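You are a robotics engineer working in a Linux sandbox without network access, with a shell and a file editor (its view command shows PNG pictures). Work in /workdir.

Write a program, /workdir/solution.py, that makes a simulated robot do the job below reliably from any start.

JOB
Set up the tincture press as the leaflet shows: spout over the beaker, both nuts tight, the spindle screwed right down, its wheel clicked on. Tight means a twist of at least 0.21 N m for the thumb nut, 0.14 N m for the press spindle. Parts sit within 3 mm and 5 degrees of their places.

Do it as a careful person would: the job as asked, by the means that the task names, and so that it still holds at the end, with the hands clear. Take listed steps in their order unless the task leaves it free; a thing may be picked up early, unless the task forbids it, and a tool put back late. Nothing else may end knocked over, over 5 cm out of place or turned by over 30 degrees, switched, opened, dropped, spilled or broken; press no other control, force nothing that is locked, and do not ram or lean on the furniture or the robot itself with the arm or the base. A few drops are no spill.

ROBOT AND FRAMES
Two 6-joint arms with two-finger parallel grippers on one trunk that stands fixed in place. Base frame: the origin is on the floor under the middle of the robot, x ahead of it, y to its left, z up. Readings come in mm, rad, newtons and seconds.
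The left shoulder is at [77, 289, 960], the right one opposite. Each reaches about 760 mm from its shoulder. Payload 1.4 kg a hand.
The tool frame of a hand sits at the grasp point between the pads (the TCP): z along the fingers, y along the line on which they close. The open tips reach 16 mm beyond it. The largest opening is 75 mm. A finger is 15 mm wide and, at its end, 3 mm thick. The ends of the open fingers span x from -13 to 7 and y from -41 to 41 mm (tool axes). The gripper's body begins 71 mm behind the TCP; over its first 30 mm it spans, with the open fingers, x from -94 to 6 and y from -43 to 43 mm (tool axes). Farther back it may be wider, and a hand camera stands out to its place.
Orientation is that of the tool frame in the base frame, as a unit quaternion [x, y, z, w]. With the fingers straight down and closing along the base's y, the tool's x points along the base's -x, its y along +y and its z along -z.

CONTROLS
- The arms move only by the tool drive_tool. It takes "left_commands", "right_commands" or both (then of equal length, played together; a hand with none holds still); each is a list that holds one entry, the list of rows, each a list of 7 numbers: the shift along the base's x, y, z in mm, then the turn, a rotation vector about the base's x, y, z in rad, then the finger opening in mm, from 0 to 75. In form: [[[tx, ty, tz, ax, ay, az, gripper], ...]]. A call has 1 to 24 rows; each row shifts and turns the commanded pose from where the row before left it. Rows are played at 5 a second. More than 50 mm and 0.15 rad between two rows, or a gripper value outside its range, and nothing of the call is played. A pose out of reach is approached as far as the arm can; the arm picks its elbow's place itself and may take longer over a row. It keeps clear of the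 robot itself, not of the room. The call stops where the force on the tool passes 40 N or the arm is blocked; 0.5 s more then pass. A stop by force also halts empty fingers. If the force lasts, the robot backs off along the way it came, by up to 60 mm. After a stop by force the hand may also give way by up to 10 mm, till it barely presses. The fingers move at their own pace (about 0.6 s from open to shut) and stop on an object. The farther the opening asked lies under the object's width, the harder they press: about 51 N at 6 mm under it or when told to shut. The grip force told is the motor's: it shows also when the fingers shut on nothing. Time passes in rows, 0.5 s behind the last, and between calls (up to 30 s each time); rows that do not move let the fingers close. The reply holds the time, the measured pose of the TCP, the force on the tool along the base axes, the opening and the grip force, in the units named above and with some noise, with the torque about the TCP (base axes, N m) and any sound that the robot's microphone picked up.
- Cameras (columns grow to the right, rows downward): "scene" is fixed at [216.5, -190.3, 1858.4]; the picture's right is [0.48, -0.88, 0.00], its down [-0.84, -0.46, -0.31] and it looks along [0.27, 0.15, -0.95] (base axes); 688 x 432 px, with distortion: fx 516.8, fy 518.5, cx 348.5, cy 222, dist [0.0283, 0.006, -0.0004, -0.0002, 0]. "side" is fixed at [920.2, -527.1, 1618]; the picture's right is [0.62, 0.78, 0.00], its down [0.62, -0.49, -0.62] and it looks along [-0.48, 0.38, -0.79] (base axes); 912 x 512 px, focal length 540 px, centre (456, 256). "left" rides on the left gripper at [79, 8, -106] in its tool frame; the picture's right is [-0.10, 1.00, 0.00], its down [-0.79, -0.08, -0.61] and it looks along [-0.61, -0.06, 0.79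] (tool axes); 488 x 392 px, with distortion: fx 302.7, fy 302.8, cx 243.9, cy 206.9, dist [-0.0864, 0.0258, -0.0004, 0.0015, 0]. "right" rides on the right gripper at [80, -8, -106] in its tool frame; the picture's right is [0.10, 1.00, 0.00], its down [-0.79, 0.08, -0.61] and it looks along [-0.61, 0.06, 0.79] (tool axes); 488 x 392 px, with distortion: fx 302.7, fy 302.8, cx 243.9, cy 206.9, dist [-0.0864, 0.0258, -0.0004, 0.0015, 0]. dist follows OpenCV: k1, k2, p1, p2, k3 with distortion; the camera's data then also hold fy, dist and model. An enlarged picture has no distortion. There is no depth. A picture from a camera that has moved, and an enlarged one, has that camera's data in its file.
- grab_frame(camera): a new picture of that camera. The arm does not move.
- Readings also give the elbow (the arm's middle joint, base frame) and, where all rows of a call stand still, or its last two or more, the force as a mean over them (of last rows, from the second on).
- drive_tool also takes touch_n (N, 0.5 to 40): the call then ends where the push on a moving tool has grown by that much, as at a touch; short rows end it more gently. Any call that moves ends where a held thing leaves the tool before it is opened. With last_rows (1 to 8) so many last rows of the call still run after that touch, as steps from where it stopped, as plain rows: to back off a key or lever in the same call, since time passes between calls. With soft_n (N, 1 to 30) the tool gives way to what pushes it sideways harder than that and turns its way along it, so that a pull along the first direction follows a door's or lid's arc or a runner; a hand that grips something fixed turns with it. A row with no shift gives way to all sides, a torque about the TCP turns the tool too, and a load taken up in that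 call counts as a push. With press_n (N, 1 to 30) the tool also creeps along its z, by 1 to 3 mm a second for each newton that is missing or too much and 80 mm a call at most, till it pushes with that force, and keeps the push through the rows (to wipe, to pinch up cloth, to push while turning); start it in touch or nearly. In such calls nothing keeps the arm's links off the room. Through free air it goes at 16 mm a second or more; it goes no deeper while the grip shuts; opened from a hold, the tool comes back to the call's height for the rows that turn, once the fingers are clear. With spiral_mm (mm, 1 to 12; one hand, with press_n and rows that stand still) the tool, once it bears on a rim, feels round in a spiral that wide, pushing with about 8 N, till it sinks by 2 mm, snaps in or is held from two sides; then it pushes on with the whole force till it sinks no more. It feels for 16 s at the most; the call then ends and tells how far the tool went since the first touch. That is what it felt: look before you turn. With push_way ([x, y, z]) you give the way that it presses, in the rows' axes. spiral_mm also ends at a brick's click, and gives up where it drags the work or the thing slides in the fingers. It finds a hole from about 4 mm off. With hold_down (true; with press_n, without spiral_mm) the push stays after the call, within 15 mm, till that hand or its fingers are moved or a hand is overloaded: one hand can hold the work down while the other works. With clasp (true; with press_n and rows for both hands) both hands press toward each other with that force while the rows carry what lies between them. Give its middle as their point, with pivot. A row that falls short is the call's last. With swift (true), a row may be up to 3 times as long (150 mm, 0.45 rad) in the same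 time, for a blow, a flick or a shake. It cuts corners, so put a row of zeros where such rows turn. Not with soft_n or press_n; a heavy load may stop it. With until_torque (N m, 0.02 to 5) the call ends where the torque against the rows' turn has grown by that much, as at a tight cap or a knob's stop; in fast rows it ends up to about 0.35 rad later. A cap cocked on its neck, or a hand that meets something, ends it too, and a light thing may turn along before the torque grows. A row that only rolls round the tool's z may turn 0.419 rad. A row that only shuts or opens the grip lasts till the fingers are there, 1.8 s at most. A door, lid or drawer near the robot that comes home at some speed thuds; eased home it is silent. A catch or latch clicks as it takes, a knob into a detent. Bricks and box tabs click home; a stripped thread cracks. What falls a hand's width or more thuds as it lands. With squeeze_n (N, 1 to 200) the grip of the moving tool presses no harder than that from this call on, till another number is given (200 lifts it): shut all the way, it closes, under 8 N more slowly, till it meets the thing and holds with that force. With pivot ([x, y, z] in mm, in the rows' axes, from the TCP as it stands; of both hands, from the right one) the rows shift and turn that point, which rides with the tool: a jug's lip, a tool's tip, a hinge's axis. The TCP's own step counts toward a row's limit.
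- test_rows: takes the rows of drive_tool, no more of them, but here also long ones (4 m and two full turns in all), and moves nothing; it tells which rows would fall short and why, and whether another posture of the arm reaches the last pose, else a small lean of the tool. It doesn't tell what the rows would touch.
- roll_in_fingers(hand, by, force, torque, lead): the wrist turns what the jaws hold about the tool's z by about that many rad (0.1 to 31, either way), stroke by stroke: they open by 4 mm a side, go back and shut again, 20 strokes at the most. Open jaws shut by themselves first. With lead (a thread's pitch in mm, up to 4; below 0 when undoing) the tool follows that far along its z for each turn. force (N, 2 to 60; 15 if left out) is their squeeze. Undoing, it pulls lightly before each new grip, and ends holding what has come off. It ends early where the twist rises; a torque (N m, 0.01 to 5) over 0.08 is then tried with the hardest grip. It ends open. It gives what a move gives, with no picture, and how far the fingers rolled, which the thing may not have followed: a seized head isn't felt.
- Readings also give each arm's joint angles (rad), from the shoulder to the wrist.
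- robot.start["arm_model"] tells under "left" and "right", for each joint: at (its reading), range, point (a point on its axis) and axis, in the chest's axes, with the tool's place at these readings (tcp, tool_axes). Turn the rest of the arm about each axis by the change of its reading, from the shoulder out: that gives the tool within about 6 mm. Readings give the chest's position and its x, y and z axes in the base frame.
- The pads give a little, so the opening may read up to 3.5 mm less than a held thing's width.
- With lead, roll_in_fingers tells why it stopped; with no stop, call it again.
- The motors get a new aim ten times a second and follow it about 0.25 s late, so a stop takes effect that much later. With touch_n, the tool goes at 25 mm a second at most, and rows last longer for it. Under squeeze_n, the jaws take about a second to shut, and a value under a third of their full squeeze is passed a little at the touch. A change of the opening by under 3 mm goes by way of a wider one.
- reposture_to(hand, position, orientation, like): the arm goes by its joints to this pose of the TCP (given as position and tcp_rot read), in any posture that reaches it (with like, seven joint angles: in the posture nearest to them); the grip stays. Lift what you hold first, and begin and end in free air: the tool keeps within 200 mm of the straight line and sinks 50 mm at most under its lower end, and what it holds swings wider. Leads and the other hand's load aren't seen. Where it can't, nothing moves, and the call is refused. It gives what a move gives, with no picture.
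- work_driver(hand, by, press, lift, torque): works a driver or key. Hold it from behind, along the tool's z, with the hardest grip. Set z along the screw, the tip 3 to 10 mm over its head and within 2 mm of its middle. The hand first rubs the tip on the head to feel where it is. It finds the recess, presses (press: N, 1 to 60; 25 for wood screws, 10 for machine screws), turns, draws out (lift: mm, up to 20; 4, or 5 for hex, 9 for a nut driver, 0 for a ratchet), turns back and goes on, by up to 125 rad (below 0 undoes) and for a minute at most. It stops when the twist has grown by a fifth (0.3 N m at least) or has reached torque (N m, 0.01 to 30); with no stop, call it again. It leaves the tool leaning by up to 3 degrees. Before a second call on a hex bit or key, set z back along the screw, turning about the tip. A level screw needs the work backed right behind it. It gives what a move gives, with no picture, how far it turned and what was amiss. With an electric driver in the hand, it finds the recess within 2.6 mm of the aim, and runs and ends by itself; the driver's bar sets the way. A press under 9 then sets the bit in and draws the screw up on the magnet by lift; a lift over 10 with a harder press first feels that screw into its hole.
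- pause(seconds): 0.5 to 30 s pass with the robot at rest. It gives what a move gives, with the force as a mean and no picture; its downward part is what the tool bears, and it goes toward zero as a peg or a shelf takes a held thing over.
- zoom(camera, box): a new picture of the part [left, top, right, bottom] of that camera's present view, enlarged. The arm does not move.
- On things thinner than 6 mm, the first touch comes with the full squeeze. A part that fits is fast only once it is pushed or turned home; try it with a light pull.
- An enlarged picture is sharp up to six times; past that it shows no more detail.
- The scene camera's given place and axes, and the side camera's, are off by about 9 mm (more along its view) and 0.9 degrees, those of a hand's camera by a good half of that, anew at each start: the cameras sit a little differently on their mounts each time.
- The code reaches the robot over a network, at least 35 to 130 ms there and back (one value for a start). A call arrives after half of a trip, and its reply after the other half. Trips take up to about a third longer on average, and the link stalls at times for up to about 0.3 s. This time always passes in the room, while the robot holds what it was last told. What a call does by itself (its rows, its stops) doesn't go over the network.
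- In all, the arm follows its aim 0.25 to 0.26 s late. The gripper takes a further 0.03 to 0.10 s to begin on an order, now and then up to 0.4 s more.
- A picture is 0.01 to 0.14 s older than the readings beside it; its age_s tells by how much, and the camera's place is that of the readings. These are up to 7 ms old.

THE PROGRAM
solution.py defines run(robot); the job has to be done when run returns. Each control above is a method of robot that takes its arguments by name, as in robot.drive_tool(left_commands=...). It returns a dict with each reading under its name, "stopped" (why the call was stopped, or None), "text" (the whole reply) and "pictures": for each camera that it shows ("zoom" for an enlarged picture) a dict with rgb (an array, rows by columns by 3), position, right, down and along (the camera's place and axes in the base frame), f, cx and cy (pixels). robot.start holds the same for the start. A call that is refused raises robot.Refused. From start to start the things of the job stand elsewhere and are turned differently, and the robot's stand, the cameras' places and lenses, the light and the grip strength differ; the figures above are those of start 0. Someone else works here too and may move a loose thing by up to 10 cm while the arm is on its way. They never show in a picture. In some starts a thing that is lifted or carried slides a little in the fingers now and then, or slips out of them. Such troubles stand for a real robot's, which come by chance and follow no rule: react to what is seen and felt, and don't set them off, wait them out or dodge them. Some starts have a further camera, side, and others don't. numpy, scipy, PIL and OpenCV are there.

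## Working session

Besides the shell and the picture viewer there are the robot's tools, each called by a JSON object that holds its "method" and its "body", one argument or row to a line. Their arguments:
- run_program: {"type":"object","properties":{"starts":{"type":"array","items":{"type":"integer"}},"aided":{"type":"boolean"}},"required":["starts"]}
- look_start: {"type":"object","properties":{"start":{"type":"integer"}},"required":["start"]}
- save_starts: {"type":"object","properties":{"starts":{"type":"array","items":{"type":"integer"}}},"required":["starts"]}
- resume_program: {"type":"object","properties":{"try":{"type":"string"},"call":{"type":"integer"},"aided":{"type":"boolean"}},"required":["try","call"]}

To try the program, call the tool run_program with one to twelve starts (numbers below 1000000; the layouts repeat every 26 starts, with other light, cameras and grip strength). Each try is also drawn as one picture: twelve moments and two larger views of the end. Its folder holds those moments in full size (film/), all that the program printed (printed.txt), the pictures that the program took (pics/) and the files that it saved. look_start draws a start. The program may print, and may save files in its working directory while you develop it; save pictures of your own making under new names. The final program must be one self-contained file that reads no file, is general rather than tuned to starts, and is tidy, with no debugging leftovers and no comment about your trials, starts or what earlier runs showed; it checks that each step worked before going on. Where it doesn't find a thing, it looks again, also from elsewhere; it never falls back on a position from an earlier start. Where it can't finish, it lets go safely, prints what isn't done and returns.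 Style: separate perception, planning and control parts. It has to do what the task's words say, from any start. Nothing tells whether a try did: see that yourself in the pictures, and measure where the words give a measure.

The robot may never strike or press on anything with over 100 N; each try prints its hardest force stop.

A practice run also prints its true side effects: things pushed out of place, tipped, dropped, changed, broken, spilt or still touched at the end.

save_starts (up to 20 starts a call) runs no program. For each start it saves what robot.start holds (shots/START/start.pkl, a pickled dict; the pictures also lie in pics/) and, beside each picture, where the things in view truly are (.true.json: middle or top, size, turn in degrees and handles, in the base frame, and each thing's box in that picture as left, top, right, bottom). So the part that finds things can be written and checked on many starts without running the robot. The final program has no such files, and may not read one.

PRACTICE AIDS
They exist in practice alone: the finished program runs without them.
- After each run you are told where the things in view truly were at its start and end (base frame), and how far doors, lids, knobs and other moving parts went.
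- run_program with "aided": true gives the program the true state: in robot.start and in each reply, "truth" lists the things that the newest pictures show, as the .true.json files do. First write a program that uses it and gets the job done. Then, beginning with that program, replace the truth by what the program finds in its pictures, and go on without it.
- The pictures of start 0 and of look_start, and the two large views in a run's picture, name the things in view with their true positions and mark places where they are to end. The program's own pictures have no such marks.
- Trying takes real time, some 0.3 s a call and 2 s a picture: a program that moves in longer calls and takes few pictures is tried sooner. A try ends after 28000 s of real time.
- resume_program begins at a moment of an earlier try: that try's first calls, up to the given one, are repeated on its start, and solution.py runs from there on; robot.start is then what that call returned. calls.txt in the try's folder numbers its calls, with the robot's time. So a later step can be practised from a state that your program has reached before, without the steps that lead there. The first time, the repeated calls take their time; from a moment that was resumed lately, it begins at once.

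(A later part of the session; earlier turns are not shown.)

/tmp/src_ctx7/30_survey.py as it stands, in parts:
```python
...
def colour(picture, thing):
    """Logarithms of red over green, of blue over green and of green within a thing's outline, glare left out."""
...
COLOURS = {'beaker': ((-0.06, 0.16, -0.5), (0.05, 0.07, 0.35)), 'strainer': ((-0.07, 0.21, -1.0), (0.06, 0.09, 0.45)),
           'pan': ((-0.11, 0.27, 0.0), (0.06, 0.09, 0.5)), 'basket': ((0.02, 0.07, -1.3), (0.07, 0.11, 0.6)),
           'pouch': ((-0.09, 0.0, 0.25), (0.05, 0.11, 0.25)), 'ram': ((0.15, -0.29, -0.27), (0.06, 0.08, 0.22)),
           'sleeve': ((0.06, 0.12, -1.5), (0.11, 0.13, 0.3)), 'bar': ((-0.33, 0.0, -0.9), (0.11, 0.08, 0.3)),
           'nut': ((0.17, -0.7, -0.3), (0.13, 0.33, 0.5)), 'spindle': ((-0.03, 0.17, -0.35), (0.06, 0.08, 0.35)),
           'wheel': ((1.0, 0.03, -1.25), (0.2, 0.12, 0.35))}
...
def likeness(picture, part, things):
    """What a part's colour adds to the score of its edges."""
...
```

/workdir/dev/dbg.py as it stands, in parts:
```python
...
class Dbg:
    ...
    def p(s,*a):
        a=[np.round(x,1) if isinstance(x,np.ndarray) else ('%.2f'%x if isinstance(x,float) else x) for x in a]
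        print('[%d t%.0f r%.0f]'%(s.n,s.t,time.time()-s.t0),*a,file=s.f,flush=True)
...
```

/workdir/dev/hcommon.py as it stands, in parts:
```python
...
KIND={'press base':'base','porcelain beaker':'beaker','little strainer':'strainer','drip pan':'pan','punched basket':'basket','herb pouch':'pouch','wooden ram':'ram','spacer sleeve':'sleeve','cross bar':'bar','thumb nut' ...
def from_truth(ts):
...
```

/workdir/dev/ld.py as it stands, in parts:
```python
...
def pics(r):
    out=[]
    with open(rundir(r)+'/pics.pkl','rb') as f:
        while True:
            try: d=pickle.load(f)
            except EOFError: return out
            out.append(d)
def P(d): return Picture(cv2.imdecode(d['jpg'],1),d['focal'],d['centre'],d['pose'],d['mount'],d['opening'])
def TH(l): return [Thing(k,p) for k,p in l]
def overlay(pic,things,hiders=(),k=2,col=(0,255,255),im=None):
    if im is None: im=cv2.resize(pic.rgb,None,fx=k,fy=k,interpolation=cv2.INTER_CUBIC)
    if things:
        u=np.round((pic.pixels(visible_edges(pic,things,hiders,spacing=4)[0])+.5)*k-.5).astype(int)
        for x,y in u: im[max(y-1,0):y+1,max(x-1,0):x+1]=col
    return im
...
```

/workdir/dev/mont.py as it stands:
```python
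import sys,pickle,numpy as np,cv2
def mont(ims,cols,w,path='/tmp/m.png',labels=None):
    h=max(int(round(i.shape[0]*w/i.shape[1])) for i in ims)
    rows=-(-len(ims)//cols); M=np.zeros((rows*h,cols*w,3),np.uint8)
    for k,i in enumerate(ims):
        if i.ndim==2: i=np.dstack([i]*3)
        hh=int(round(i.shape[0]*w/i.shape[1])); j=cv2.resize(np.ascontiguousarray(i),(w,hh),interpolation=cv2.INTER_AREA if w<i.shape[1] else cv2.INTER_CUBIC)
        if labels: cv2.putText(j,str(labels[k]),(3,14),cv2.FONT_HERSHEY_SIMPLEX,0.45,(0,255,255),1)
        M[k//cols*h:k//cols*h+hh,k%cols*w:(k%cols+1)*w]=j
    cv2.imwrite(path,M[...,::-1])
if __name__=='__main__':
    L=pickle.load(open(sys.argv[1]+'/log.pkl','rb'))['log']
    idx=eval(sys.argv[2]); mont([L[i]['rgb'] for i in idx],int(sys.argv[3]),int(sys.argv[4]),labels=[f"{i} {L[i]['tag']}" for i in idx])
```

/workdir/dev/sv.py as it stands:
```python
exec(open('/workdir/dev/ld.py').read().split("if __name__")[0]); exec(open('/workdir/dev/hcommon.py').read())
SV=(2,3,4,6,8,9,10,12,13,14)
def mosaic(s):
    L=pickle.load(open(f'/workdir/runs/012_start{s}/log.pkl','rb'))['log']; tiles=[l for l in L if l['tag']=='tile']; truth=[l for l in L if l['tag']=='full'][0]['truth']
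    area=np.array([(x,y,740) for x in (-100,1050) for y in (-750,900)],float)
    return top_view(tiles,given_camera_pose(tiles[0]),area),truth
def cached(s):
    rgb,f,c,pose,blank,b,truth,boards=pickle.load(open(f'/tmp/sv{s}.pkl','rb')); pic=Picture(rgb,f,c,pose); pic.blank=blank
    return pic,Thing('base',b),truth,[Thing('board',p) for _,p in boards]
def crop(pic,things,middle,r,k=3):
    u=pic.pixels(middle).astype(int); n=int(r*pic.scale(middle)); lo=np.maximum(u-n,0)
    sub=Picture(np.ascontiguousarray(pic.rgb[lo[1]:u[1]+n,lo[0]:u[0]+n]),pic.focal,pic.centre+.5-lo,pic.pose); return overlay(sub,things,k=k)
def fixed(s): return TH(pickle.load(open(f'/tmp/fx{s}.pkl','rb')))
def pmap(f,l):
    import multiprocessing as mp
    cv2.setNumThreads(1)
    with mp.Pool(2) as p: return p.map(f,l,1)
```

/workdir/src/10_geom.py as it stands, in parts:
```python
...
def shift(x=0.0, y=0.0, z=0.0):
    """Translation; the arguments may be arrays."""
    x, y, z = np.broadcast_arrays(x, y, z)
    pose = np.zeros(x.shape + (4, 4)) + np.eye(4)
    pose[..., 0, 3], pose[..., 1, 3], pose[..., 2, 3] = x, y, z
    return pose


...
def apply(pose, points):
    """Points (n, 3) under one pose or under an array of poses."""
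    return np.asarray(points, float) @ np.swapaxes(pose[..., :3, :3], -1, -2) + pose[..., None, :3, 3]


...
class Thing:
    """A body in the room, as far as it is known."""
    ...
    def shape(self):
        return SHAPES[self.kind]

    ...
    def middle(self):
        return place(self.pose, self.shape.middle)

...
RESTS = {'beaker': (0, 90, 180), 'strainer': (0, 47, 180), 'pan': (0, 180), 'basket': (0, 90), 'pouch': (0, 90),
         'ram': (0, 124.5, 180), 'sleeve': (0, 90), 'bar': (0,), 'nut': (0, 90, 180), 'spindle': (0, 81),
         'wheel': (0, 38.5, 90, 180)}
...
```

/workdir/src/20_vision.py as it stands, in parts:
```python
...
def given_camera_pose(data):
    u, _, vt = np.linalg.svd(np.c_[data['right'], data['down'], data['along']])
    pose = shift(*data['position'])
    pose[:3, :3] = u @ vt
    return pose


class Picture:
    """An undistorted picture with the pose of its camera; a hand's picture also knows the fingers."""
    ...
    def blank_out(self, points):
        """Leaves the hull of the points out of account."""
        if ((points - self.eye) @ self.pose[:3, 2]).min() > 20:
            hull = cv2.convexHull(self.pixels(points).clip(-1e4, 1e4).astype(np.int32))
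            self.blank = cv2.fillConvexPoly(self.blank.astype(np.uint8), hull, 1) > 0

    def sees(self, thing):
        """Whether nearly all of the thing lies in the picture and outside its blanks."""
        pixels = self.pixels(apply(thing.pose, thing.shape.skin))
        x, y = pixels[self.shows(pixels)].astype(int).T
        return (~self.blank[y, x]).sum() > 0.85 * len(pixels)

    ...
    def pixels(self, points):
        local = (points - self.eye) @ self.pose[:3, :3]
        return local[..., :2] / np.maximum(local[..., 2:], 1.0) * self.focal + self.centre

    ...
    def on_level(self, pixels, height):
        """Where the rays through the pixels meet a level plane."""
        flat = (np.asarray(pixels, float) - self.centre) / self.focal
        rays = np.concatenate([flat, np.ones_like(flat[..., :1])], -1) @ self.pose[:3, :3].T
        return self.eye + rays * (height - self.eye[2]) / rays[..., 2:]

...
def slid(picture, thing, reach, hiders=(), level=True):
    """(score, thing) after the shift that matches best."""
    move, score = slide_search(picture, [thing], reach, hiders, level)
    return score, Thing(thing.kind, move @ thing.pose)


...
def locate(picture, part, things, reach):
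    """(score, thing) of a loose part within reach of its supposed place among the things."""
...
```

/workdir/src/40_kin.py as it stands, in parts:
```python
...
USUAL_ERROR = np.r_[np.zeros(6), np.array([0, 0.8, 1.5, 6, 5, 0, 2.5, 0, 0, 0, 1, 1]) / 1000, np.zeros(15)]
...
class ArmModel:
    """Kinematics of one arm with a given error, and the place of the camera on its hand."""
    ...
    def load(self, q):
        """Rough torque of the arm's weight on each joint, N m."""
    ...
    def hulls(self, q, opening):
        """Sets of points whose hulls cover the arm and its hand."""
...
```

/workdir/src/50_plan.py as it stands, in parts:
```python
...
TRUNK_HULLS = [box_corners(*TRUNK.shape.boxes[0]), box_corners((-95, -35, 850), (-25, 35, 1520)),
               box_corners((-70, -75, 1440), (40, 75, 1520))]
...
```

```bash
cd /workdir; for s in 0 1 5 8 10 11 12 13; do echo "== $s"; grep -h "SETBACK\|HEMMED\|heard\|reset aim False" runs/028_start$s/log.txt | grep -v "wheel \[" | sed 's/ t[0-9]* r[0-9]*\]/]/; s/; the commanded pose is now the measured one//; s/SETBACK //' | cut -c1-110 | tr '\n' ';' | cut -c1-1500; echo; done
```

```text
== 0
[159] TEXT heard: thud, thud;[273] reset aim False [ 0.4 -0.1 -0.2 -0.1  0.8  0. ];[414] the beaker does not go in;[508] the beaker does not go in;[602] the beaker does not go in;[634] the beaker has slipped out of the fingers;[752] the strainer does not go in;[772] the strainer does not sit right;[792] the fingers missed the strainer;[907] the pan does not go in;[926] the pan does not sit right;[978] the fingers missed the basket;[1003] the fingers missed the basket;[1028] the fingers missed the basket;[1053] the fingers missed the basket;[1078] the fingers missed the basket;[1104] the fingers missed the basket;[1127] the fingers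 missed the basket;[1147] the basket is not where it was;

== 1
[33] reset aim False [0. 0. 0. 0. 0. 0.];[34] reset aim False [0. 0. 0. 0. 0. 0.];[34] reset aim False [0. 0. 0. 0. 0. 0.];[35] reset aim False [0. 0. 0. 0. 0. 0.];[36] reset aim False [0. 0. 0. 0. 0. 0.];[36] reset aim False [0. 0. 0. 0. 0. 0.];[573] the spindle is no longer held;[574] TEXT heard: thud;[661] the spindle is not where it was;[763] the spindle is not in sight;[865] the spindle is not in sight;[967] the spindle is not in sight;

== 5
[145] the right arm was stopped: leant on something;[203] reset aim False [0. 0. 0. 0. 0. 0.];[391] the pan does not go in;[973] the spindle has slipped out of the fingers;[1126] pressed [-1.5  0.3  0.3] the right tool went since the first touch: [-0.6, 0.0, -8.7] | heard: snap | s;

== 8
[679] the left arm was stopped: stopped in row 22 (left hand): the held thing left the tool;[705] the left arm was stopped: stopped in row 20 (left hand): the held thing left the tool;[895] the wheel is not where it was;[925] pressed [ 0.2 -0.5  0.2] the right tool went since the first touch: [-0.6, -0.5, -0.8] | heard: snap | s;

== 10
[184] the basket is out of reach;[217] the basket is out of reach;[256] the basket is not between the fingers;[565] the left arm was stopped: out of reach;[580] the nut is not where it was;[629] the left arm was stopped: out of reach;[645] the left arm was stopped: out of reach;[661] the left arm was stopped: out of reach;[677] the left arm was stopped: out of reach;[693] the left arm was stopped: out of reach;[709] the left arm was stopped: out of reach;

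== 11
[346] the strainer is not where it was;[1058] TEXT heard: snap;

== 12
[42] reset aim False [0. 0. 0. 0. 0. 0.];[43] reset aim False [0. 0. 0. 0. 0. 0.];[43] reset aim False [0. 0. 0. 0. 0. 0.];[582] the right arm does not reach;[584] TEXT heard: thud;[600] the nut is not where it was;[616] the nut is not on the press;[891] pressed [-0.6  0.9  0.4] the right tool went since the first touch: [-0.7, -1.5, -9.9] | heard: snap | s;

== 13
[83] the left arm was stopped: leant on something;[119] the left arm was stopped: leant on something;[138] the left arm was stopped: leant on something;[157] the left arm was stopped: leant on something;[280] the pan cannot be taken as planned;[306] the pan cannot be taken as planned;[370] the left arm does not reach;[819] the right arm does not reach;[840] the nut is stuck on the press;[1063] TEXT heard: snap;
```

```bash
cd /workdir; cat dev/lg.sh; sed 's/ t[0-9]* r[0-9]*\]/]/' runs/028_start0/log.txt | awk -F'[][]' '$2>=62 && $2<=345' | grep -v "settle\|CHECK\|between\|width\|\] check [a-oq-z]\|check pouch\|check pan" | cut -c1-150 | head -90
```

```text
#!/bin/bash
# compact log: settle lines folded.  lg.sh RUN FROMCALL TOCALL [width]
f=/workdir/runs/$1/log.txt
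awk -v a=${2:-0} -v b=${3:-999999} '{ if (substr($0,1,1)=="[") n=substr($1,2)+0; if (n<a||n>b) next; if ($0 ~ /settle/) { s = s " " $NF } else { if (s!="") print "      settle" s; s=""; print } } END { if (s!="") print "      settle" s }' $f | sed -E 's/ +/ /g; s/\[ /[/g; s/ r[0-9]+\]/]/; s/ \]/]/g' | cut -c1-${4:-200}
[63] inspect pouch 0.63 shift [ 0.1 -0.3  2.5] at [309.7  37.7 764.7] lean 0.55 TRUE [307, 40, 762] [740, 784] y-19 t0 #15
[70] load 0.55 [-2.1  2.4  0.   0.   0.1 -0.3] w 46.70 #16
[73] load 0.44 [18.5 -2.1 -1.1  0.   0.3 -0. ] w 46.70 #17
[74] down [423.  300.9 771.9] [ 0.9  0.2 -1.2 -0.7  0.6  1.9]
[78] drag right [-193.2   51.8    0. ] from [542.9 -10.3 740. ] -81.41 to [414.4  52.8 740. ] -28.17
[81] press 0.58 drift [-2.2 -0.4  1.2  0.1 -0.1 -1.9] ['#18']
[85] STOP drive_tool stopped in row 19 (right hand): the held thing left the tool; the commanded pose is now the measured one
[85] TROUBLE stopped in row 19 (right hand): the held thing left the tool; the commanded pose is now the measured one
[86] reset aim True [ 1.6 -0.6  0.9 -0.5  0.1 -0. ]
[100] check press 0.69 [   0.2    0.9 -209.9   68.2   -4.    -0. ] #19
[102] sight left 0.65 [ 0.5 -2.   0.3  0.9 -0.  -0.2] #20
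[105] sight left 0.63 [ 0.9  4.8 -0.9 -0.3 -1.4  1.8] #21
[110] sight right 0.67 [0.8 7.  2.  0.9 1.3 0.4] #22
[113] sight right 0.71 [ 3.1  5.6  0.2 -2.4  0.5  0.3] #23
[113] drag right [-115.9   31.1    0. ] from [477.5   6.6 740. ] -41.11 to [385.7  54.7 740. ] -17.88
[115] press 0.67 drift [ 5.1 -1.2  2.6  0.1 -0.4 -1.6] ['#24']
[118] dragged [ 44.9 -37.3   1.3] [18.  -1.7 -5.5]
[119] STOP drive_tool stopped in row 8 (right hand): the held thing left the tool; the commanded pose is now the measured one
[119] TROUBLE stopped in row 8 (right hand): the held thing left the tool; the commanded pose is now the measured one
[120] reset aim True [ 0.6 -1.1  0.3  0.2 -0.2  2.1]
[134] check press 0.66 [  0.3   1.1 -58.2  45.1   0.3   0. ] #25
[137] sight left 0.60 [-3.5  2.1  6.4 -0.8 -0.3  0.8] #26
[140] sight left 0.62 [ 0.4  2.5 -0.9  1.7 -0.7  0.4] #27
[145] sight right 0.72 [ 2.8  3.6 -1.9  1.6 -0.4  0.5] #28
[148] sight right 0.69 [ 1.9  3.4 -0.1 -1.2 -0.5 -0.1] #29
[148] drag right [-69.3  40.    0. ] from [444.4  17.8 740. ] -20.50 to [380.  63. 740.] -15.00
[150] press 0.65 drift [ 1.   2.2  1.6  0.  -0.9 -1.2] ['#30']
[153] dragged [ 37.  -26.8  -1.4] [15.7 -3.3 -5.9]
[154] dragged [ 20.4 -24.5  -1.9] [ 12.2 -16.5   1.5]
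[155] TEXT right hand out of reach, approached as far as the arm can: row 19 (row 19: the arm would meet the robot's body; short by 3.0 mm and 0.017 r
[155] TROUBLE right hand out of reach, approached as far as the arm can: row 19 (row 19: the arm would meet the robot's body; short by 3.0 mm and 0.01
[156] reset aim True [-9.7  0.4 -1.7  6.1 26.5 52.9]
[159] TEXT heard: thud, thud
[170] check press 0.67 [   0.1    0.9 -295.8   -3.1  -16.1    0.1] #31
[172] sight left 0.62 [-1.4 -0.3  8.   1.1  0.3  0.6] #32
[175] sight left 0.66 [-2.4  1.1 -3.8  0.5 -2.   0.7] #33
[180] sight right 0.72 [ 1.7  7.6 -1.9  0.5  0.7 -0.2] #34
[183] sight right 0.72 [-0.   2.9 -1.6 -1.6  0.4  0.5] #35
[183] drag right [-28.3  28.3   0. ] from [394.8  21.4 740. ] -29.62 to [368.4  51.1 740. ] -27.72
[185] press 0.69 drift [ 3.9 -1.3  1.2  0.4 -0.5 -1.2] ['#36']
[188] dragged [ 23.6 -23.4  -0.8] [  2.4 -17.9   7.4]
[189] dragged [ 19.5 -16.4  -0.3] [  4.1 -22.2   8.1]
[190] dragged [ 13.6 -10.3   0.2] [  0.2 -30.   12.9]
[204] check press 0.69 [  -0.1    0.9 -252.4   -5.2  -18.6    0.2] #37
[206] sight left 0.59 [-1.8 -1.6  4.8  1.  -0.   0.5] #38
[209] sight left 0.67 [-3.2 -0.2  1.1  0.5 -1.9  1.8] #39
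[213] sight right 0.69 [-2.6  2.7 -2.7  0.2  0.9  0.8] #40
[216] sight right 0.73 [-1.2 -0.2 -1.4  0.  -0.1  0.5] #41
[216] drag right [ 0. 40.  0.] from [371.9  17.3 740. ] -42.84 to [366.9  55.5 740. ] -46.96
[219] press 0.66 drift [ 3.  -1.3  1.6 -0.5 -1.  -1.1] ['#42']
[222] dragged [ 15.1 -17.4  -0.1] [ -8.3 -21.6  12.4]
[223] dragged [22.  -4.5 -0.8] [ -8.6 -20.8  10.5]
[225] STOP drive_tool stopped in row 1 (right hand): the force on the tool passed its limit at 40 N (the readings are from after the stop); the comman
[226] reset aim True [-1.6  0.1 -0.  -0.  -8.8 -0. ]
[238] check press 0.70 [ -0.4   1.   72.1   2.7 -14.7   0.2] #43
[240] sight left 0.58 [-1.1 -2.5  6.2  1.1  0.4  0.4] #44
[243] sight left 0.67 [-2.6  1.5 -1.2 -0.3 -2.2  1.2] #45
[248] sight right 0.67 [-2.2  2.2 -2.4 -0.3  0.6  0.3] #46
[251] sight right 0.73 [ 0.4 -0.1 -1.1  0.5  0.2 -0.5] #47
[251] transfer sleeve to [ 379.6 -255.4  748. ] lean 0.00
[251] take sleeve right cost 0.91 tilt -0.00 open 37.80 back [ 0.  0. 45.]
[254] inspect sleeve 0.81 shift [1.1 0.  1.4] at [ 320.4 -118.8  770.3] lean 0.28 TRUE [318, -116, 769] [740, 798] y149 t0 #48
[260] load 0.68 [ 4.5  1.5 -0.1  0.1  0.  -0.3] w 18.20 #49
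[263] load 0.68 [-1.4 -0.3  0.   0.1 -0.  -0.2] w 18.20 #50
[264] down [ 378.6 -255.9  778.8] [ 2.   4.2 -0.7 -1.2 -0.2  1.8]
[267] drag right [  -0. -120.    0.] from [372.3  28.3 740. ] -46.50 to [394.1 -61.6 740. ] -75.83
[269] press 0.70 drift [-0.1 -0.3  0.2  0.4 -0.5 -0.6] ['#51']
[272] STOP drive_tool stopped in row 24 (right hand): the held thing left the tool; the commanded pose is now the measured one
[272] TROUBLE stops so far: 1, the hardest at 40 N | stopped in row 24 (right hand): the held thing left the tool; the commanded pose is now the measu
[273] STOP reposture_to stopped (right hand): the held thing left the tool; the commanded pose is now the measured one
[273] reset aim False [ 0.4 -0.1 -0.2 -0.1  0.8  0. ]
[277] reset aim True [-0.1 -3.1  0.2  3.3 -0.3  0.1]
[288] check press 0.72 [ -0.5   0.1  82.8 -54.1  -6.5   0.2] #52
[290] sight left 0.62 [-0.5 -4.3  3.9  1.   0.7  0.2] #53
[293] sight left 0.69 [ 2.3  3.5 -3.6 -1.  -0.2 -0.2] #54
[297] sight right 0.71 [ 0.5  0.8  4.2 -1.1 -0.7 -0. ] #55
[300] sight right 0.73 [-2.2  0.5  0.8 -0.7 -0.4  1.4] #56
[302] drag left [-15.5 -58.    0. ] from [375.4 -20.5 740. ] -74.71 to [362.1 -78.9 740. ] -72.90
[305] press 0.59 drift [ 2.   7.  -2.1 -1.4 -0.7  1.9] ['#57']
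[308] dragged [27.  45.5 -7.5] [-1.5 23.7  9.7]
[309] dragged [27.2 -2.9 -3.2] [ 2.9 21.8  4.9]
[323] check press 0.75 [-0.5 -0.2 -7.6 -5.9 -1.8  0.3] #58
[326] sight left 0.61 [-0.8 -3.   4.   0.8  0.4 -0.7] #59
[329] sight left 0.65 [-0.6  0.2 -2.  -1.2  0.2 -0.1] #60
[333] sight right 0.73 [-2.6 -3.8 -0.1  0.8 -0.7  0.7] #61
[336] sight right 0.71 [-0.6 -2.  -1.3 -0.5  0.4  0.6] #62
[338] take beaker left cost 1.35 tilt 12.00 open 62 back [ 0.  0. 45.]
[341] inspect beaker 0.83 shift [0.2 0.4 1.8] at [298.  305.8 771.1] lean 0.07 TRUE [294, 305, 769] [748, 790] y46 t0 #63
```

```bash
cd /workdir; export OMP_NUM_THREADS=1; dev/lg.sh 028_start0 40 62 170 | grep -v "sight\|reset"; python3 dev/ld.py 028_start0 "19,25,31,43" 2 640
```

```text
[58 t165] cal right [-8.3, 2.6, -1.9, -23.8, -13.9, -42.3, 0.0, 0.1, 1.6, 8.3, 6.5, 0.0, 2.2, 0.0, 0.0, 0.0, 0.8, 0.8, 0.3, -1.5, 0.0, 1.2, -0.3, -2.8, -5.1, -1.7, 0.0, -
[58 t165] CHECKPOINT surveyed 58 cpu 268
[58 t165] transfer pouch to [423.9 301. 748.] lean 0.00
[60 t183] take pouch left cost 0.88 tilt -0.00 open 65 back [0. 0. 45.]
```

View /tmp/m.png

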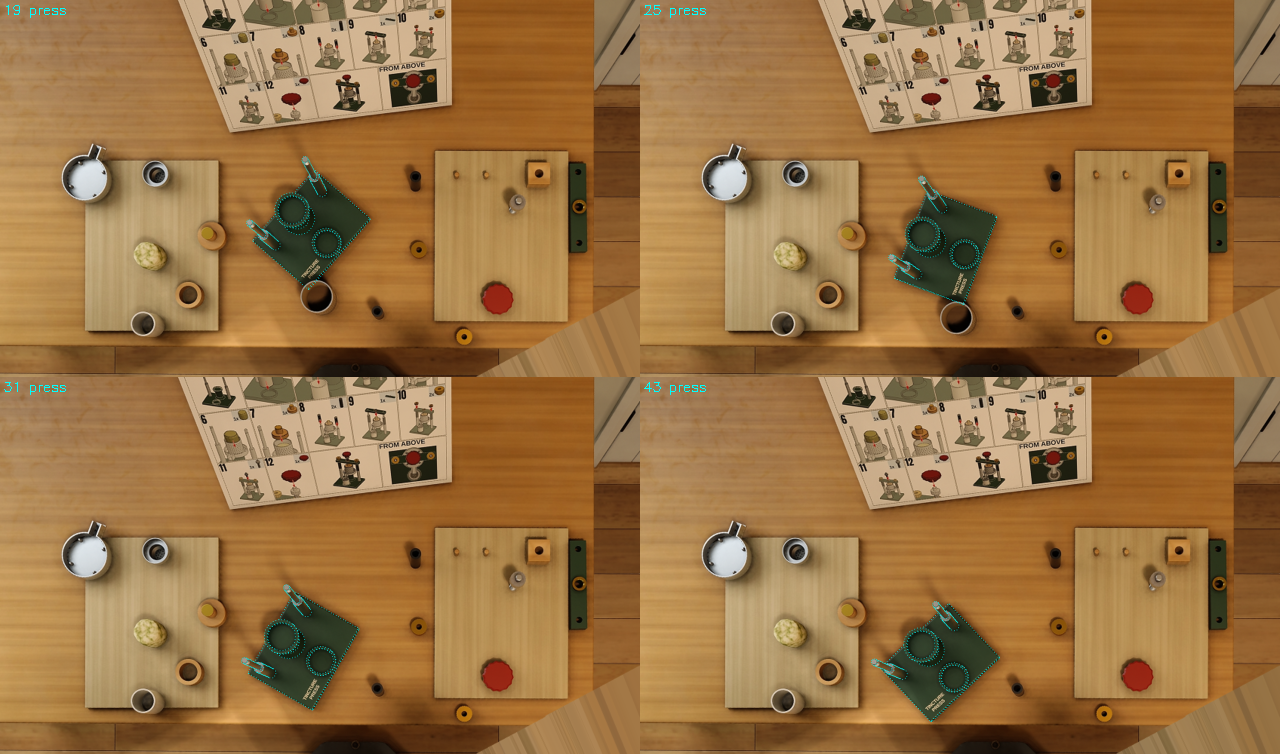

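```bash
cd /workdir; export OMP_NUM_THREADS=1; grep -h "found\|check basket" runs/028_start0/log.txt | head -5 | cut -c1-700; grep "inspect basket" runs/028_start0/log.txt | head -2;  python3 dev/ld.py 028_start0 "0" 1 1300; sed -n 1,94p src/30_survey.py
```

```text
[13 t11 r918] found beaker 0.87 [281. 296. 769.] l0 nut 0.85 [ 264. -289.  748.] l1 sleeve 0.84 [ 306. -128.  769.] l0 bar 0.81 [ 508. -499.  751.] l0 sleeve 0.80 [ 549. -194.  769.] l0 ram 0.79 [448. 184. 765.] l0 nut 0.76 [ 426. -202.  748.] l0 strainer 0.66 [559. 285. 760.] l0 pouch 0.61 [295.  29. 762.] l0 spindle 0.61 [ 504. -378.  782.] l0 wheel 0.57 [ 334. -349.  760.] l0 pan 0.49 [563. 411. 758.] l1 basket 0.49 [297. 376. 776.] l87 of ['beaker', 'strainer', 'pan', 'basket', 'pouch', 'ram', 'sleeve', 'sleeve', 'bar', 'nut', 'nut', 'spindle', 'wheel'] #0
[100 t253 r1362] check basket 0.56 [-0.2 -0.7  1.5]
[134 t357 r1562] check basket 0.56 [-0.2 -0.7  1.5]
[170 t469 r1746] check basket 0.56 [-0.2 -0.7  1.5]
[204 t576 r1901] check basket 0.49 [ -4.9 -12.6   1.3]
[966 t1940 r4266] inspect basket 0.39 shift [ 5.8 23.6  2.2] at [320.  408.4 777.8] lean 89.78 TRUE [540, -16, 28] [0, 56] y-28 t0 #221
[968 t1944 r4273] inspect basket 0.33 shift [ 4.2 -3.5 -1. ] at [324.2 404.9 776.8] lean 91.25 TRUE [540, -16, 28] [0, 56] y-28 t0 #222
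# ======================================================================================
# Perception: finding things in a view of the whole table
# ======================================================================================

TOP_VIEW_SCALE = 1.4


def top_view(tiles, pose, area):
    """Joins enlarged pictures of a camera at pose into one that looks straight down on the points of area."""
    down = shift(*place(pose)) @ spin('z', -np.pi / 2) @ spin('x', np.pi)
    focal = TOP_VIEW_SCALE * (place(pose)[2] - TABLE)
    pixels = Picture(np.zeros((1, 1, 3)), focal, (0.5, 0.5), down).pixels(area)
    centre, size = -pixels.min(0), tuple(int(v) // 2 * 2 for v in np.ptp(pixels, axis=0))
    total, weight = np.zeros((*size[::-1], 3), np.float32), np.zeros(size[::-1], np.float32)
    for tile in tiles:
        lens = np.array([[tile['f'], 0, tile['cx'] - 0.5], [0, tile['f'], tile['cy'] - 0.5], [0, 0, 1]])
        warp = np.array([[focal, 0, centre[0]], [0, focal, centre[1]], [0, 0, 1]]) @ (inverse(down) @ pose)[:3, :3]
        warp = warp @ inverse(lens)
        rows, columns = (np.minimum(np.arange(n), np.arange(n)[::-1]).clip(0, 20) for n in tile['rgb'].shape[:2])
        share = cv2.warpPerspective(np.outer(rows, columns).astype(np.float32), warp, size) + 1e-5
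        total += share[..., None] * cv2.warpPerspective(tile['rgb'], warp, size, flags=cv2.INTER_CUBIC,
                                                        borderMode=cv2.BORDER_REPLICATE)
        weight += share
    picture = Picture((total / weight[..., None]).astype(np.uint8), focal, centre + 0.5, down)
    picture.blank = cv2.dilate((weight < 0.5).astype(np.uint8), np.ones((7, 7))) > 0
    return picture


def grid(frame, low, high, step):
    """Points on the table, about step apart, that fill a rectangle given in a frame."""
    x, y = (np.linspace(a, b, 2 * int(np.ceil((b - a) / step)) + 1)[1::2] for a, b in zip(low, high))
    return apply(frame, [(a, b, 0) for a in x for b in y])


def candidates(picture, kind, turns, spots, reach, count):
    """The best matches, at different places, of a thing in any of the turns within reach of any of the spots."""
    found = [slid(picture.halved, Thing(kind, shift(*spot) @ turn), reach) for spot in spots for turn in turns]
    best = []
    for _, thing in sorted(found, key=lambda entry: -entry[0]):
        if len(best) < count and all(norm(thing.middle - other.middle) > 15 for other in best):
            best.append(thing)
    return best


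def best_match(picture, kind, turns, spots, reach, tilt=0.005):
    """(score, thing) of the one large thing of a kind."""
    return best_of(refine(picture, thing, (tilt, tilt, 0.1, 8, 8, 8), widths=(8, 6, 4, 2.5, 1.5, 1.2))
                   for thing in candidates(picture, kind, turns, spots, reach, 4))


def find_base(picture):
    """The base, and the motion of the camera under which it stands level on the table."""
    score, base = best_match(picture, 'base', yaws(60), grid(shift(z=TABLE), (100, -550), (750, 550), 130), 65, 0.015)
    if score < 0.45:
        raise Setback('the base is not in sight')
    move = turned_about(picture.eye, np.cross(base.pose[:3, 2], UP))
    move = shift(z=TABLE - place(move @ base.pose)[2]) @ move
    return Thing('base', on_table(*place(move @ base.pose)[:2], heading(base.pose))), move


FIXTURES = [[('ring', 75, -95)], [('block', 65, 110), ('pin', -85, 110), ('pin', -30, 110)]]
BOARD_DISTANCE = 630.0


def find_boards(picture, base):
    """The two boards, which lie side by side with the base between them, and what is fixed on them."""
    score, first = best_match(picture, 'board', yaws(90, np.pi), grid(shift(z=TABLE), (50, -650), (700, 750), 350), 175)
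    beyond = first.pose @ shift(np.sign(place(inverse(first.pose) @ base.pose)[0]) * BOARD_DISTANCE)
    turns = spin('z', heading(first.pose) + np.radians(np.arange(-16, 17, 2)))
    other_score, second = best_match(picture, 'board', turns, [place(beyond)], 90)
    if score < 0.45 or other_score < 0.25:
        raise Setback('the boards are not in sight')
    poses = [on_table(*board.middle[:2], heading(board.pose)) for board in (first, second)]
    poses = [pose @ spin('z', np.pi * (pose[:3, 1] @ place(base.pose) < 0)) for pose in poses]
    choices = [[Thing(kind, pose @ shift(x, y, 8)) for pose, group in zip(order, FIXTURES) for kind, x, y in group]
               for order in (poses, poses[::-1])]
    fixtures = max(choices, key=lambda things: sum(refine(picture, thing, widths=(2, 1.5))[0] for thing in things))
    return [Thing('board', pose) for pose in poses] + fixtures


def workplace(things):
    """A frame on the table in the middle between the boards; its y points away from the robot."""
    a, b = (thing.pose for thing in things if thing.kind == 'board')
    along = (place(a) - place(b)) * np.sign((place(a) - place(b)) @ a[:3, 0])
    return on_table(*(place(a) + place(b))[:2] / 2, np.arctan2(along[1], along[0]))


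def find_leaflet(picture, frame):
    turns = spin('z', heading(frame) + np.radians(np.arange(-21, 22, 3)))
    return best_match(picture, 'leaflet', turns, grid(frame, (-180, 200), (180, 480), 40), 20)


def without(picture, things):
    """The picture with the edges of known things, and all of the leaflet's sheet, left blank."""Traceback (most recent call last):
  File "/workdir/dev/ld.py", line 34, in <module>
    a=sys.argv; show(a[1],eval(a[2]),int(a[3]) if len(a)>3 else 3,int(a[4]) if len(a)>4 else 488,len(a)>5)
                ~~~~^^^^^^^^^^^^^^^^^^^^^^^^^^^^^^^^^^^^^^^^^^^^^^^^^^^^^^^^^^^^^^^^^^^^^^^^^^^^^^^^^^^^^^
  File "/workdir/dev/ld.py", line 28, in show
    L=pics(r); idx=[i for i in idx if i<len(L)]
                               ^^^
TypeError: 'int' object is not iterable
```

View /tmp/m.png

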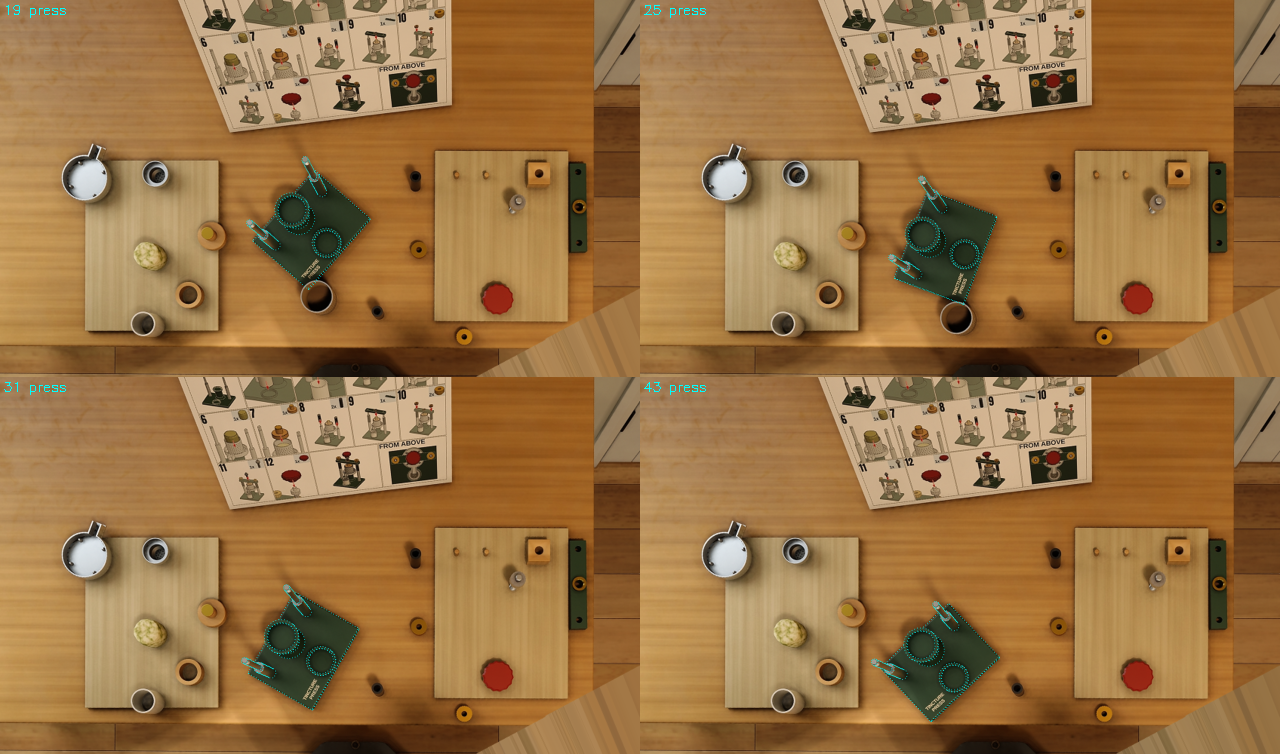

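```bash
cd /workdir/dev; export OMP_NUM_THREADS=1; cat tsv.py | head -40; cat > t2.py <<'EOF'
from ld import *
K={'porcelain beaker':'beaker','little strainer':'strainer','drip pan':'pan','punched basket':'basket','herb pouch':'pouch','wooden ram':'ram','spacer sleeve':'sleeve','cross bar':'bar','thumb nut':'nut','press spindle':'spindle','hand wheel':'wheel'}
d=pics('028_start0')[0]; p=P(d); th=TH(d['things']); fixed=[t for t in th if t.kind not in RESTS]
b=Thing('basket',shift(382,-3,740)); sc,t=locate(p,b,fixed,12); print(sc,t.middle,likeness(p,t,fixed),colour(p,t)-np.mean([colour(p,x) for x in fixed if x.kind=='board'],0))
f=[t for t in th if t.kind=='basket'][0]; print(likeness(p,f,fixed),colour(p,f)-np.mean([colour(p,x) for x in fixed if x.kind=='board'],0))
im=overlay(p,[t,f],k=4); c=(p.pixels((t.middle+f.middle)/2)*4).astype(int); cv2.imwrite('/tmp/m.png',im[max(c[1]-250,0):c[1]+250,max(c[0]-700,0):c[0]+700,::-1])
EOF
python3 t2.py
```

```text
exec(open('/workdir/dev/sv.py').read())
def one(s):
    pic,base,truth,_=cached(s); th=fixed(s)+[base]; F=workplace(th); t=time.time()
    off=place(base.pose)-[t for t in truth if t['name']=='press base'][0]['centre']; off[2]=0; txt=f'{s}:'
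    f=find_parts(pic,[st.kind for st in STEPS],th,(F,(-560,-240),(560,400)),lambda t:True)
    def nm(x):
        t=min(truth,key=lambda t:norm((x.middle-off-t['centre'])[:2])); d=norm((x.middle-off-t['centre'])[:2])
        return ('!'+KIND[t['name']][:4] if KIND[t['name']]!=x.kind else ('/%d:%d'%(np.degrees(lean(x.pose)),t['tilt']) if max(np.degrees(lean(x.pose)),t['tilt'])>3 else '')+('d%d'%d if d>4 else '')) if d<15 else '!-'
    for x in f: txt+=' %s%.2f%s'%(x.kind[:4],x.score,nm(x))
    bad=sorted([(a,b) for a,b in D.rivals if '!' in nm(b)],key=lambda e:-e[0])[:4]
    print(txt,'n=%d'%len(f),'| BAD',*['%s%.2f%s/%d'%(b.kind[:4],a,nm(b),np.degrees(lean(b.pose))) for a,b in bad],'%.0fs'%(time.time()-t),flush=True)
pmap(one,SV if len(sys.argv)<2 else eval(sys.argv[1]))
0.6868886312841845 [382.66  -1.35 767.87] -0.3212839809485391 [ 0.25 -0.17 -1.1 ]
-0.06955718696036395 [-0.05  0.08  0.02]
```

{"method": "save_starts", "body": {
  "starts": [26,27,28,29,30,31,32,33,34,35,37,38,39,40,41,52,53,57,60,65]
}}

```text
shots/26: start.pkl, pics/000_scene.true.json, pics/000_right.true.json, pics/000_left.true.json, pics/000_side.true.json
shots/27: start.pkl, pics/000_scene.true.json, pics/000_right.true.json, pics/000_left.true.json, pics/000_side.true.json
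shots/28: start.pkl, pics/000_scene.true.json, pics/000_right.true.json, pics/000_left.true.json, pics/000_side.true.json
shots/29: start.pkl, pics/000_scene.true.json, pics/000_right.true.json, pics/000_left.true.json, pics/000_side.true.json
shots/30: start.pkl, pics/000_scene.true.json, pics/000_right.true.json, pics/000_left.true.json, pics/000_side.true.json
shots/31: start.pkl, pics/000_scene.true.json, pics/000_right.true.json, pics/000_left.true.json, pics/000_side.true.json
shots/32: start.pkl, pics/000_scene.true.json, pics/000_right.true.json, pics/000_left.true.json, pics/000_side.true.json
shots/33: start.pkl, pics/000_scene.true.json, pics/000_right.true.json, pics/000_left.true.json, pics/000_side.true.json
shots/34: start.pkl, pics/000_scene.true.json, pics/000_right.true.json, pics/000_left.true.json, pics/000_side.true.json
shots/35: start.pkl, pics/000_scene.true.json, pics/000_right.true.json, pics/000_left.true.json, pics/000_side.true.json
shots/37: start.pkl, pics/000_scene.true.json, pics/000_right.true.json, pics/000_left.true.json, pics/000_side.true.json
shots/38: start.pkl, pics/000_scene.true.json, pics/000_right.true.json, pics/000_left.true.json, pics/000_side.true.json
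shots/39: start.pkl, pics/000_scene.true.json, pics/000_right.true.json, pics/000_left.true.json, pics/000_side.true.json
shots/40: start.pkl, pics/000_scene.true.json, pics/000_right.true.json, pics/000_left.true.json, pics/000_side.true.json
shots/41: start.pkl, pics/000_scene.true.json, pics/000_right.true.json, pics/000_left.true.json, pics/000_side.true.json
shots/52: start.pkl, pics/000_scene.true.json, pics/000_right.true.json, pics/000_left.true.json, pics/000_side.true.json
shots/53: start.pkl, pics/000_scene.true.json, pics/000_right.true.json, pics/000_left.true.json, pics/000_side.true.json
shots/57: start.pkl, pics/000_scene.true.json, pics/000_right.true.json, pics/000_left.true.json, pics/000_side.true.json
shots/60: start.pkl, pics/000_scene.true.json, pics/000_right.true.json, pics/000_left.true.json, pics/000_side.true.json
shots/65: start.pkl, pics/000_scene.true.json, pics/000_right.true.json, pics/000_left.true.json, pics/000_side.true.json
```

```bash
cd /workdir; ls shots | tr '\n' ' '; ls shots/0/pics; python3 -c "
import json,glob
d=json.load(open(glob.glob('shots/0/pics/*scene.true.json')[0])); print(d['things'][1])"; cat dev/sv.py | cut -c1-220
```

```text
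0 1 10 11 12 13 14 15 2 26 27 28 29 3 30 31 32 33 34 35 37 38 39 4 40 41 5 52 53 57 6 60 65 7 8 9 000_left.json
000_left.png
000_left.true.json
000_right.json
000_right.png
000_right.true.json
000_scene.json
000_scene.png
000_scene.true.json
000_side.json
000_side.png
000_side.true.json
{'name': 'porcelain beaker', 'centre': [294.0, 305.0, 769.0], 'size': [44.0, 44.0, 42.0], 'yaw': 46.0, 'tilt': 0, 'foot_top_z': [748.0, 790.0], 'box': [146, 236, 173, 261]}
exec(open('/workdir/dev/ld.py').read().split("if __name__")[0]); exec(open('/workdir/dev/hcommon.py').read())
SV=(2,3,4,6,8,9,10,12,13,14)
def mosaic(s):
    L=pickle.load(open(f'/workdir/runs/012_start{s}/log.pkl','rb'))['log']; tiles=[l for l in L if l['tag']=='tile']; truth=[l for l in L if l['tag']=='full'][0]['truth']
    area=np.array([(x,y,740) for x in (-100,1050) for y in (-750,900)],float)
    return top_view(tiles,given_camera_pose(tiles[0]),area),truth
def cached(s):
    rgb,f,c,pose,blank,b,truth,boards=pickle.load(open(f'/tmp/sv{s}.pkl','rb')); pic=Picture(rgb,f,c,pose); pic.blank=blank
    return pic,Thing('base',b),truth,[Thing('board',p) for _,p in boards]
def crop(pic,things,middle,r,k=3):
    u=pic.pixels(middle).astype(int); n=int(r*pic.scale(middle)); lo=np.maximum(u-n,0)
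    sub=Picture(np.ascontiguousarray(pic.rgb[lo[1]:u[1]+n,lo[0]:u[0]+n]),pic.focal,pic.centre+.5-lo,pic.pose); return overlay(sub,things,k=k)
def fixed(s): return TH(pickle.load(open(f'/tmp/fx{s}.pkl','rb')))
def pmap(f,l):
    import multiprocessing as mp
    cv2.setNumThreads(1)
    with mp.Pool(2) as p: return p.map(f,l,1)
```

```bash
cd /workdir/dev; export OMP_NUM_THREADS=1; cat > col2.py <<'EOF'
exec(open('/workdir/dev/sv.py').read())
R={}; NS=0
for s in sorted(int(x) for x in os.listdir('/workdir/shots')):
    st=pickle.load(open(f'/workdir/shots/{s}/start.pkl','rb'))
    NS+='side' in st['pictures']
    for cam in ('scene','side'):
        if cam not in st['pictures']: continue
        d=st['pictures'][cam]; p=Picture(d['rgb'],d['f'],(d['cx'],d['cy']),given_camera_pose(d))
        T=[t for t in json.load(open(f'/workdir/shots/{s}/pics/000_{cam}.true.json'))['things'] if KIND.get(t['name'])]; th=from_truth(T)
        rig=type('R',(),{})(); 
        for side in('left','right'):
            q=np.array(st[f'{side}_joint angles'])[[0,1,3,4,5,6]]
            for h in ArmModel(side,0*USUAL_ERROR).hulls(q,75): p.blank_out(h)
        for h in TRUNK_HULLS: p.blank_out(h)
        B=[colour(p,x) for x in th if x.kind=='board']; B=[b for b in B if b is not None]
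        if not B: continue
        for t,x in zip(T,th):
            if x.kind not in RESTS or t['tilt']>30 or 'box' not in t: continue
            u=p.pixels(apply(x.pose,x.shape.skin)); c=(u.min(0)+u.max(0))/2; bc=(np.array(t['box'][:2])+t['box'][2:])/2-.5
            x=Thing(x.kind,shift(*(p.on_level(bc,x.middle[2])-p.on_level(c,x.middle[2])))@x.pose)
            if not p.sees(x): continue
            x=slid(p,x,3)[1]
            c=colour(p,x)
            if c is not None: R.setdefault(x.kind,[]).append((*(c-np.mean(B,0)),t['foot_top_z'][0]<745,cam=='side'))
print('with side',NS)
pickle.dump(R,open('/tmp/col2.pkl','wb'))
for k,v in R.items():
    v=np.array(v,float); u,sc=COLOURS[k]; pen=np.clip(.025*((((v[:,:3]-u)/sc)**2).sum(1)-3),0,.45)
    print('%-8s n%d'%(k,len(v)),'pen90/max %.2f %.2f'%(np.percentile(pen,90),pen.max()),'| board',v[v[:,3]==0,:3].mean(0),'table',v[v[:,3]==1,:3].mean(0) if v[:,3].any() else '','sd',v[:,:3].std(0),'min',v[:,:3].min(0),'max',v[:,:3].max(0),'rb corr %.1f'%np.corrcoef(v[:,0],v[:,1])[0,1])
EOF
python3 col2.py
```

```text
with side 36
basket   n53 pen90/max 0.08 0.45 | board [ 0.01  0.1  -1.02] table [ 0.11  0.01 -1.24] sd [0.08 0.1  0.62] min [-0.09 -0.23 -2.36] max [ 0.27  0.24 -0.24] rb corr -0.7
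pouch    n43 pen90/max 0.01 0.45 | board [-0.08 -0.01  0.21] table [-0.07 -0.04  0.19] sd [0.04 0.1  0.17] min [-0.16 -0.35 -0.34] max [0.06 0.16 0.49] rb corr -0.9
sleeve   n119 pen90/max 0.06 0.25 | board [ 0.07  0.06 -1.62] table [ 0.14  0.07 -1.66] sd [0.08 0.11 0.28] min [-0.08 -0.2  -2.49] max [ 0.3   0.3  -0.99] rb corr -0.7
bar      n60 pen90/max 0.08 0.40 | board [-0.29  0.   -0.86] table [-0.27  0.01 -1.  ] sd [0.07 0.07 0.31] min [-0.4  -0.19 -1.71] max [-0.13  0.27 -0.14] rb corr 0.1
nut      n109 pen90/max 0.01 0.17 | board [ 0.19 -0.69 -0.39] table [ 0.2  -0.72 -0.39] sd [0.09 0.17 0.35] min [-0.06 -0.98 -1.08] max [ 0.36 -0.09  0.63] rb corr -0.5
spindle  n64 pen90/max 0.03 0.08 | board [-0.04  0.19 -0.18] table [-0.03  0.16 -0.37] sd [0.04 0.07 0.23] min [-0.13  0.02 -0.82] max [0.05 0.31 0.34] rb corr -0.8
wheel    n60 pen90/max 0.09 0.45 | board [ 0.91  0.06 -1.1 ] table [ 0.85  0.19 -1.49] sd [0.21 0.07 0.36] min [ 0.27 -0.14 -1.72] max [ 1.22  0.24 -0.09] rb corr -0.4
beaker   n50 pen90/max 0.15 0.45 | board [-0.05  0.17 -0.36] table [-0.06  0.19 -0.32] sd [0.05 0.09 0.3 ] min [-0.2  -0.1  -0.94] max [0.08 0.41 0.22] rb corr -0.9
strainer n47 pen90/max 0.02 0.19 | board [-0.06  0.23 -0.97] table [-0.05  0.21 -0.81] sd [0.04 0.05 0.37] min [-0.12  0.02 -1.91] max [0.04 0.31 0.08] rb corr -0.7
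pan      n54 pen90/max 0.03 0.17 | board [-0.09  0.25 -0.07] table [-0.09  0.25 -0.04] sd [0.05 0.06 0.29] min [-0.22  0.1  -0.64] max [0.02 0.39 0.64] rb corr -0.9
ram      n53 pen90/max 0.03 0.37 | board [ 0.15 -0.25 -0.24] table [ 0.16 -0.25 -0.25] sd [0.04 0.08 0.18] min [ 0.06 -0.4  -0.69] max [0.23 0.02 0.28] rb corr -0.6
```

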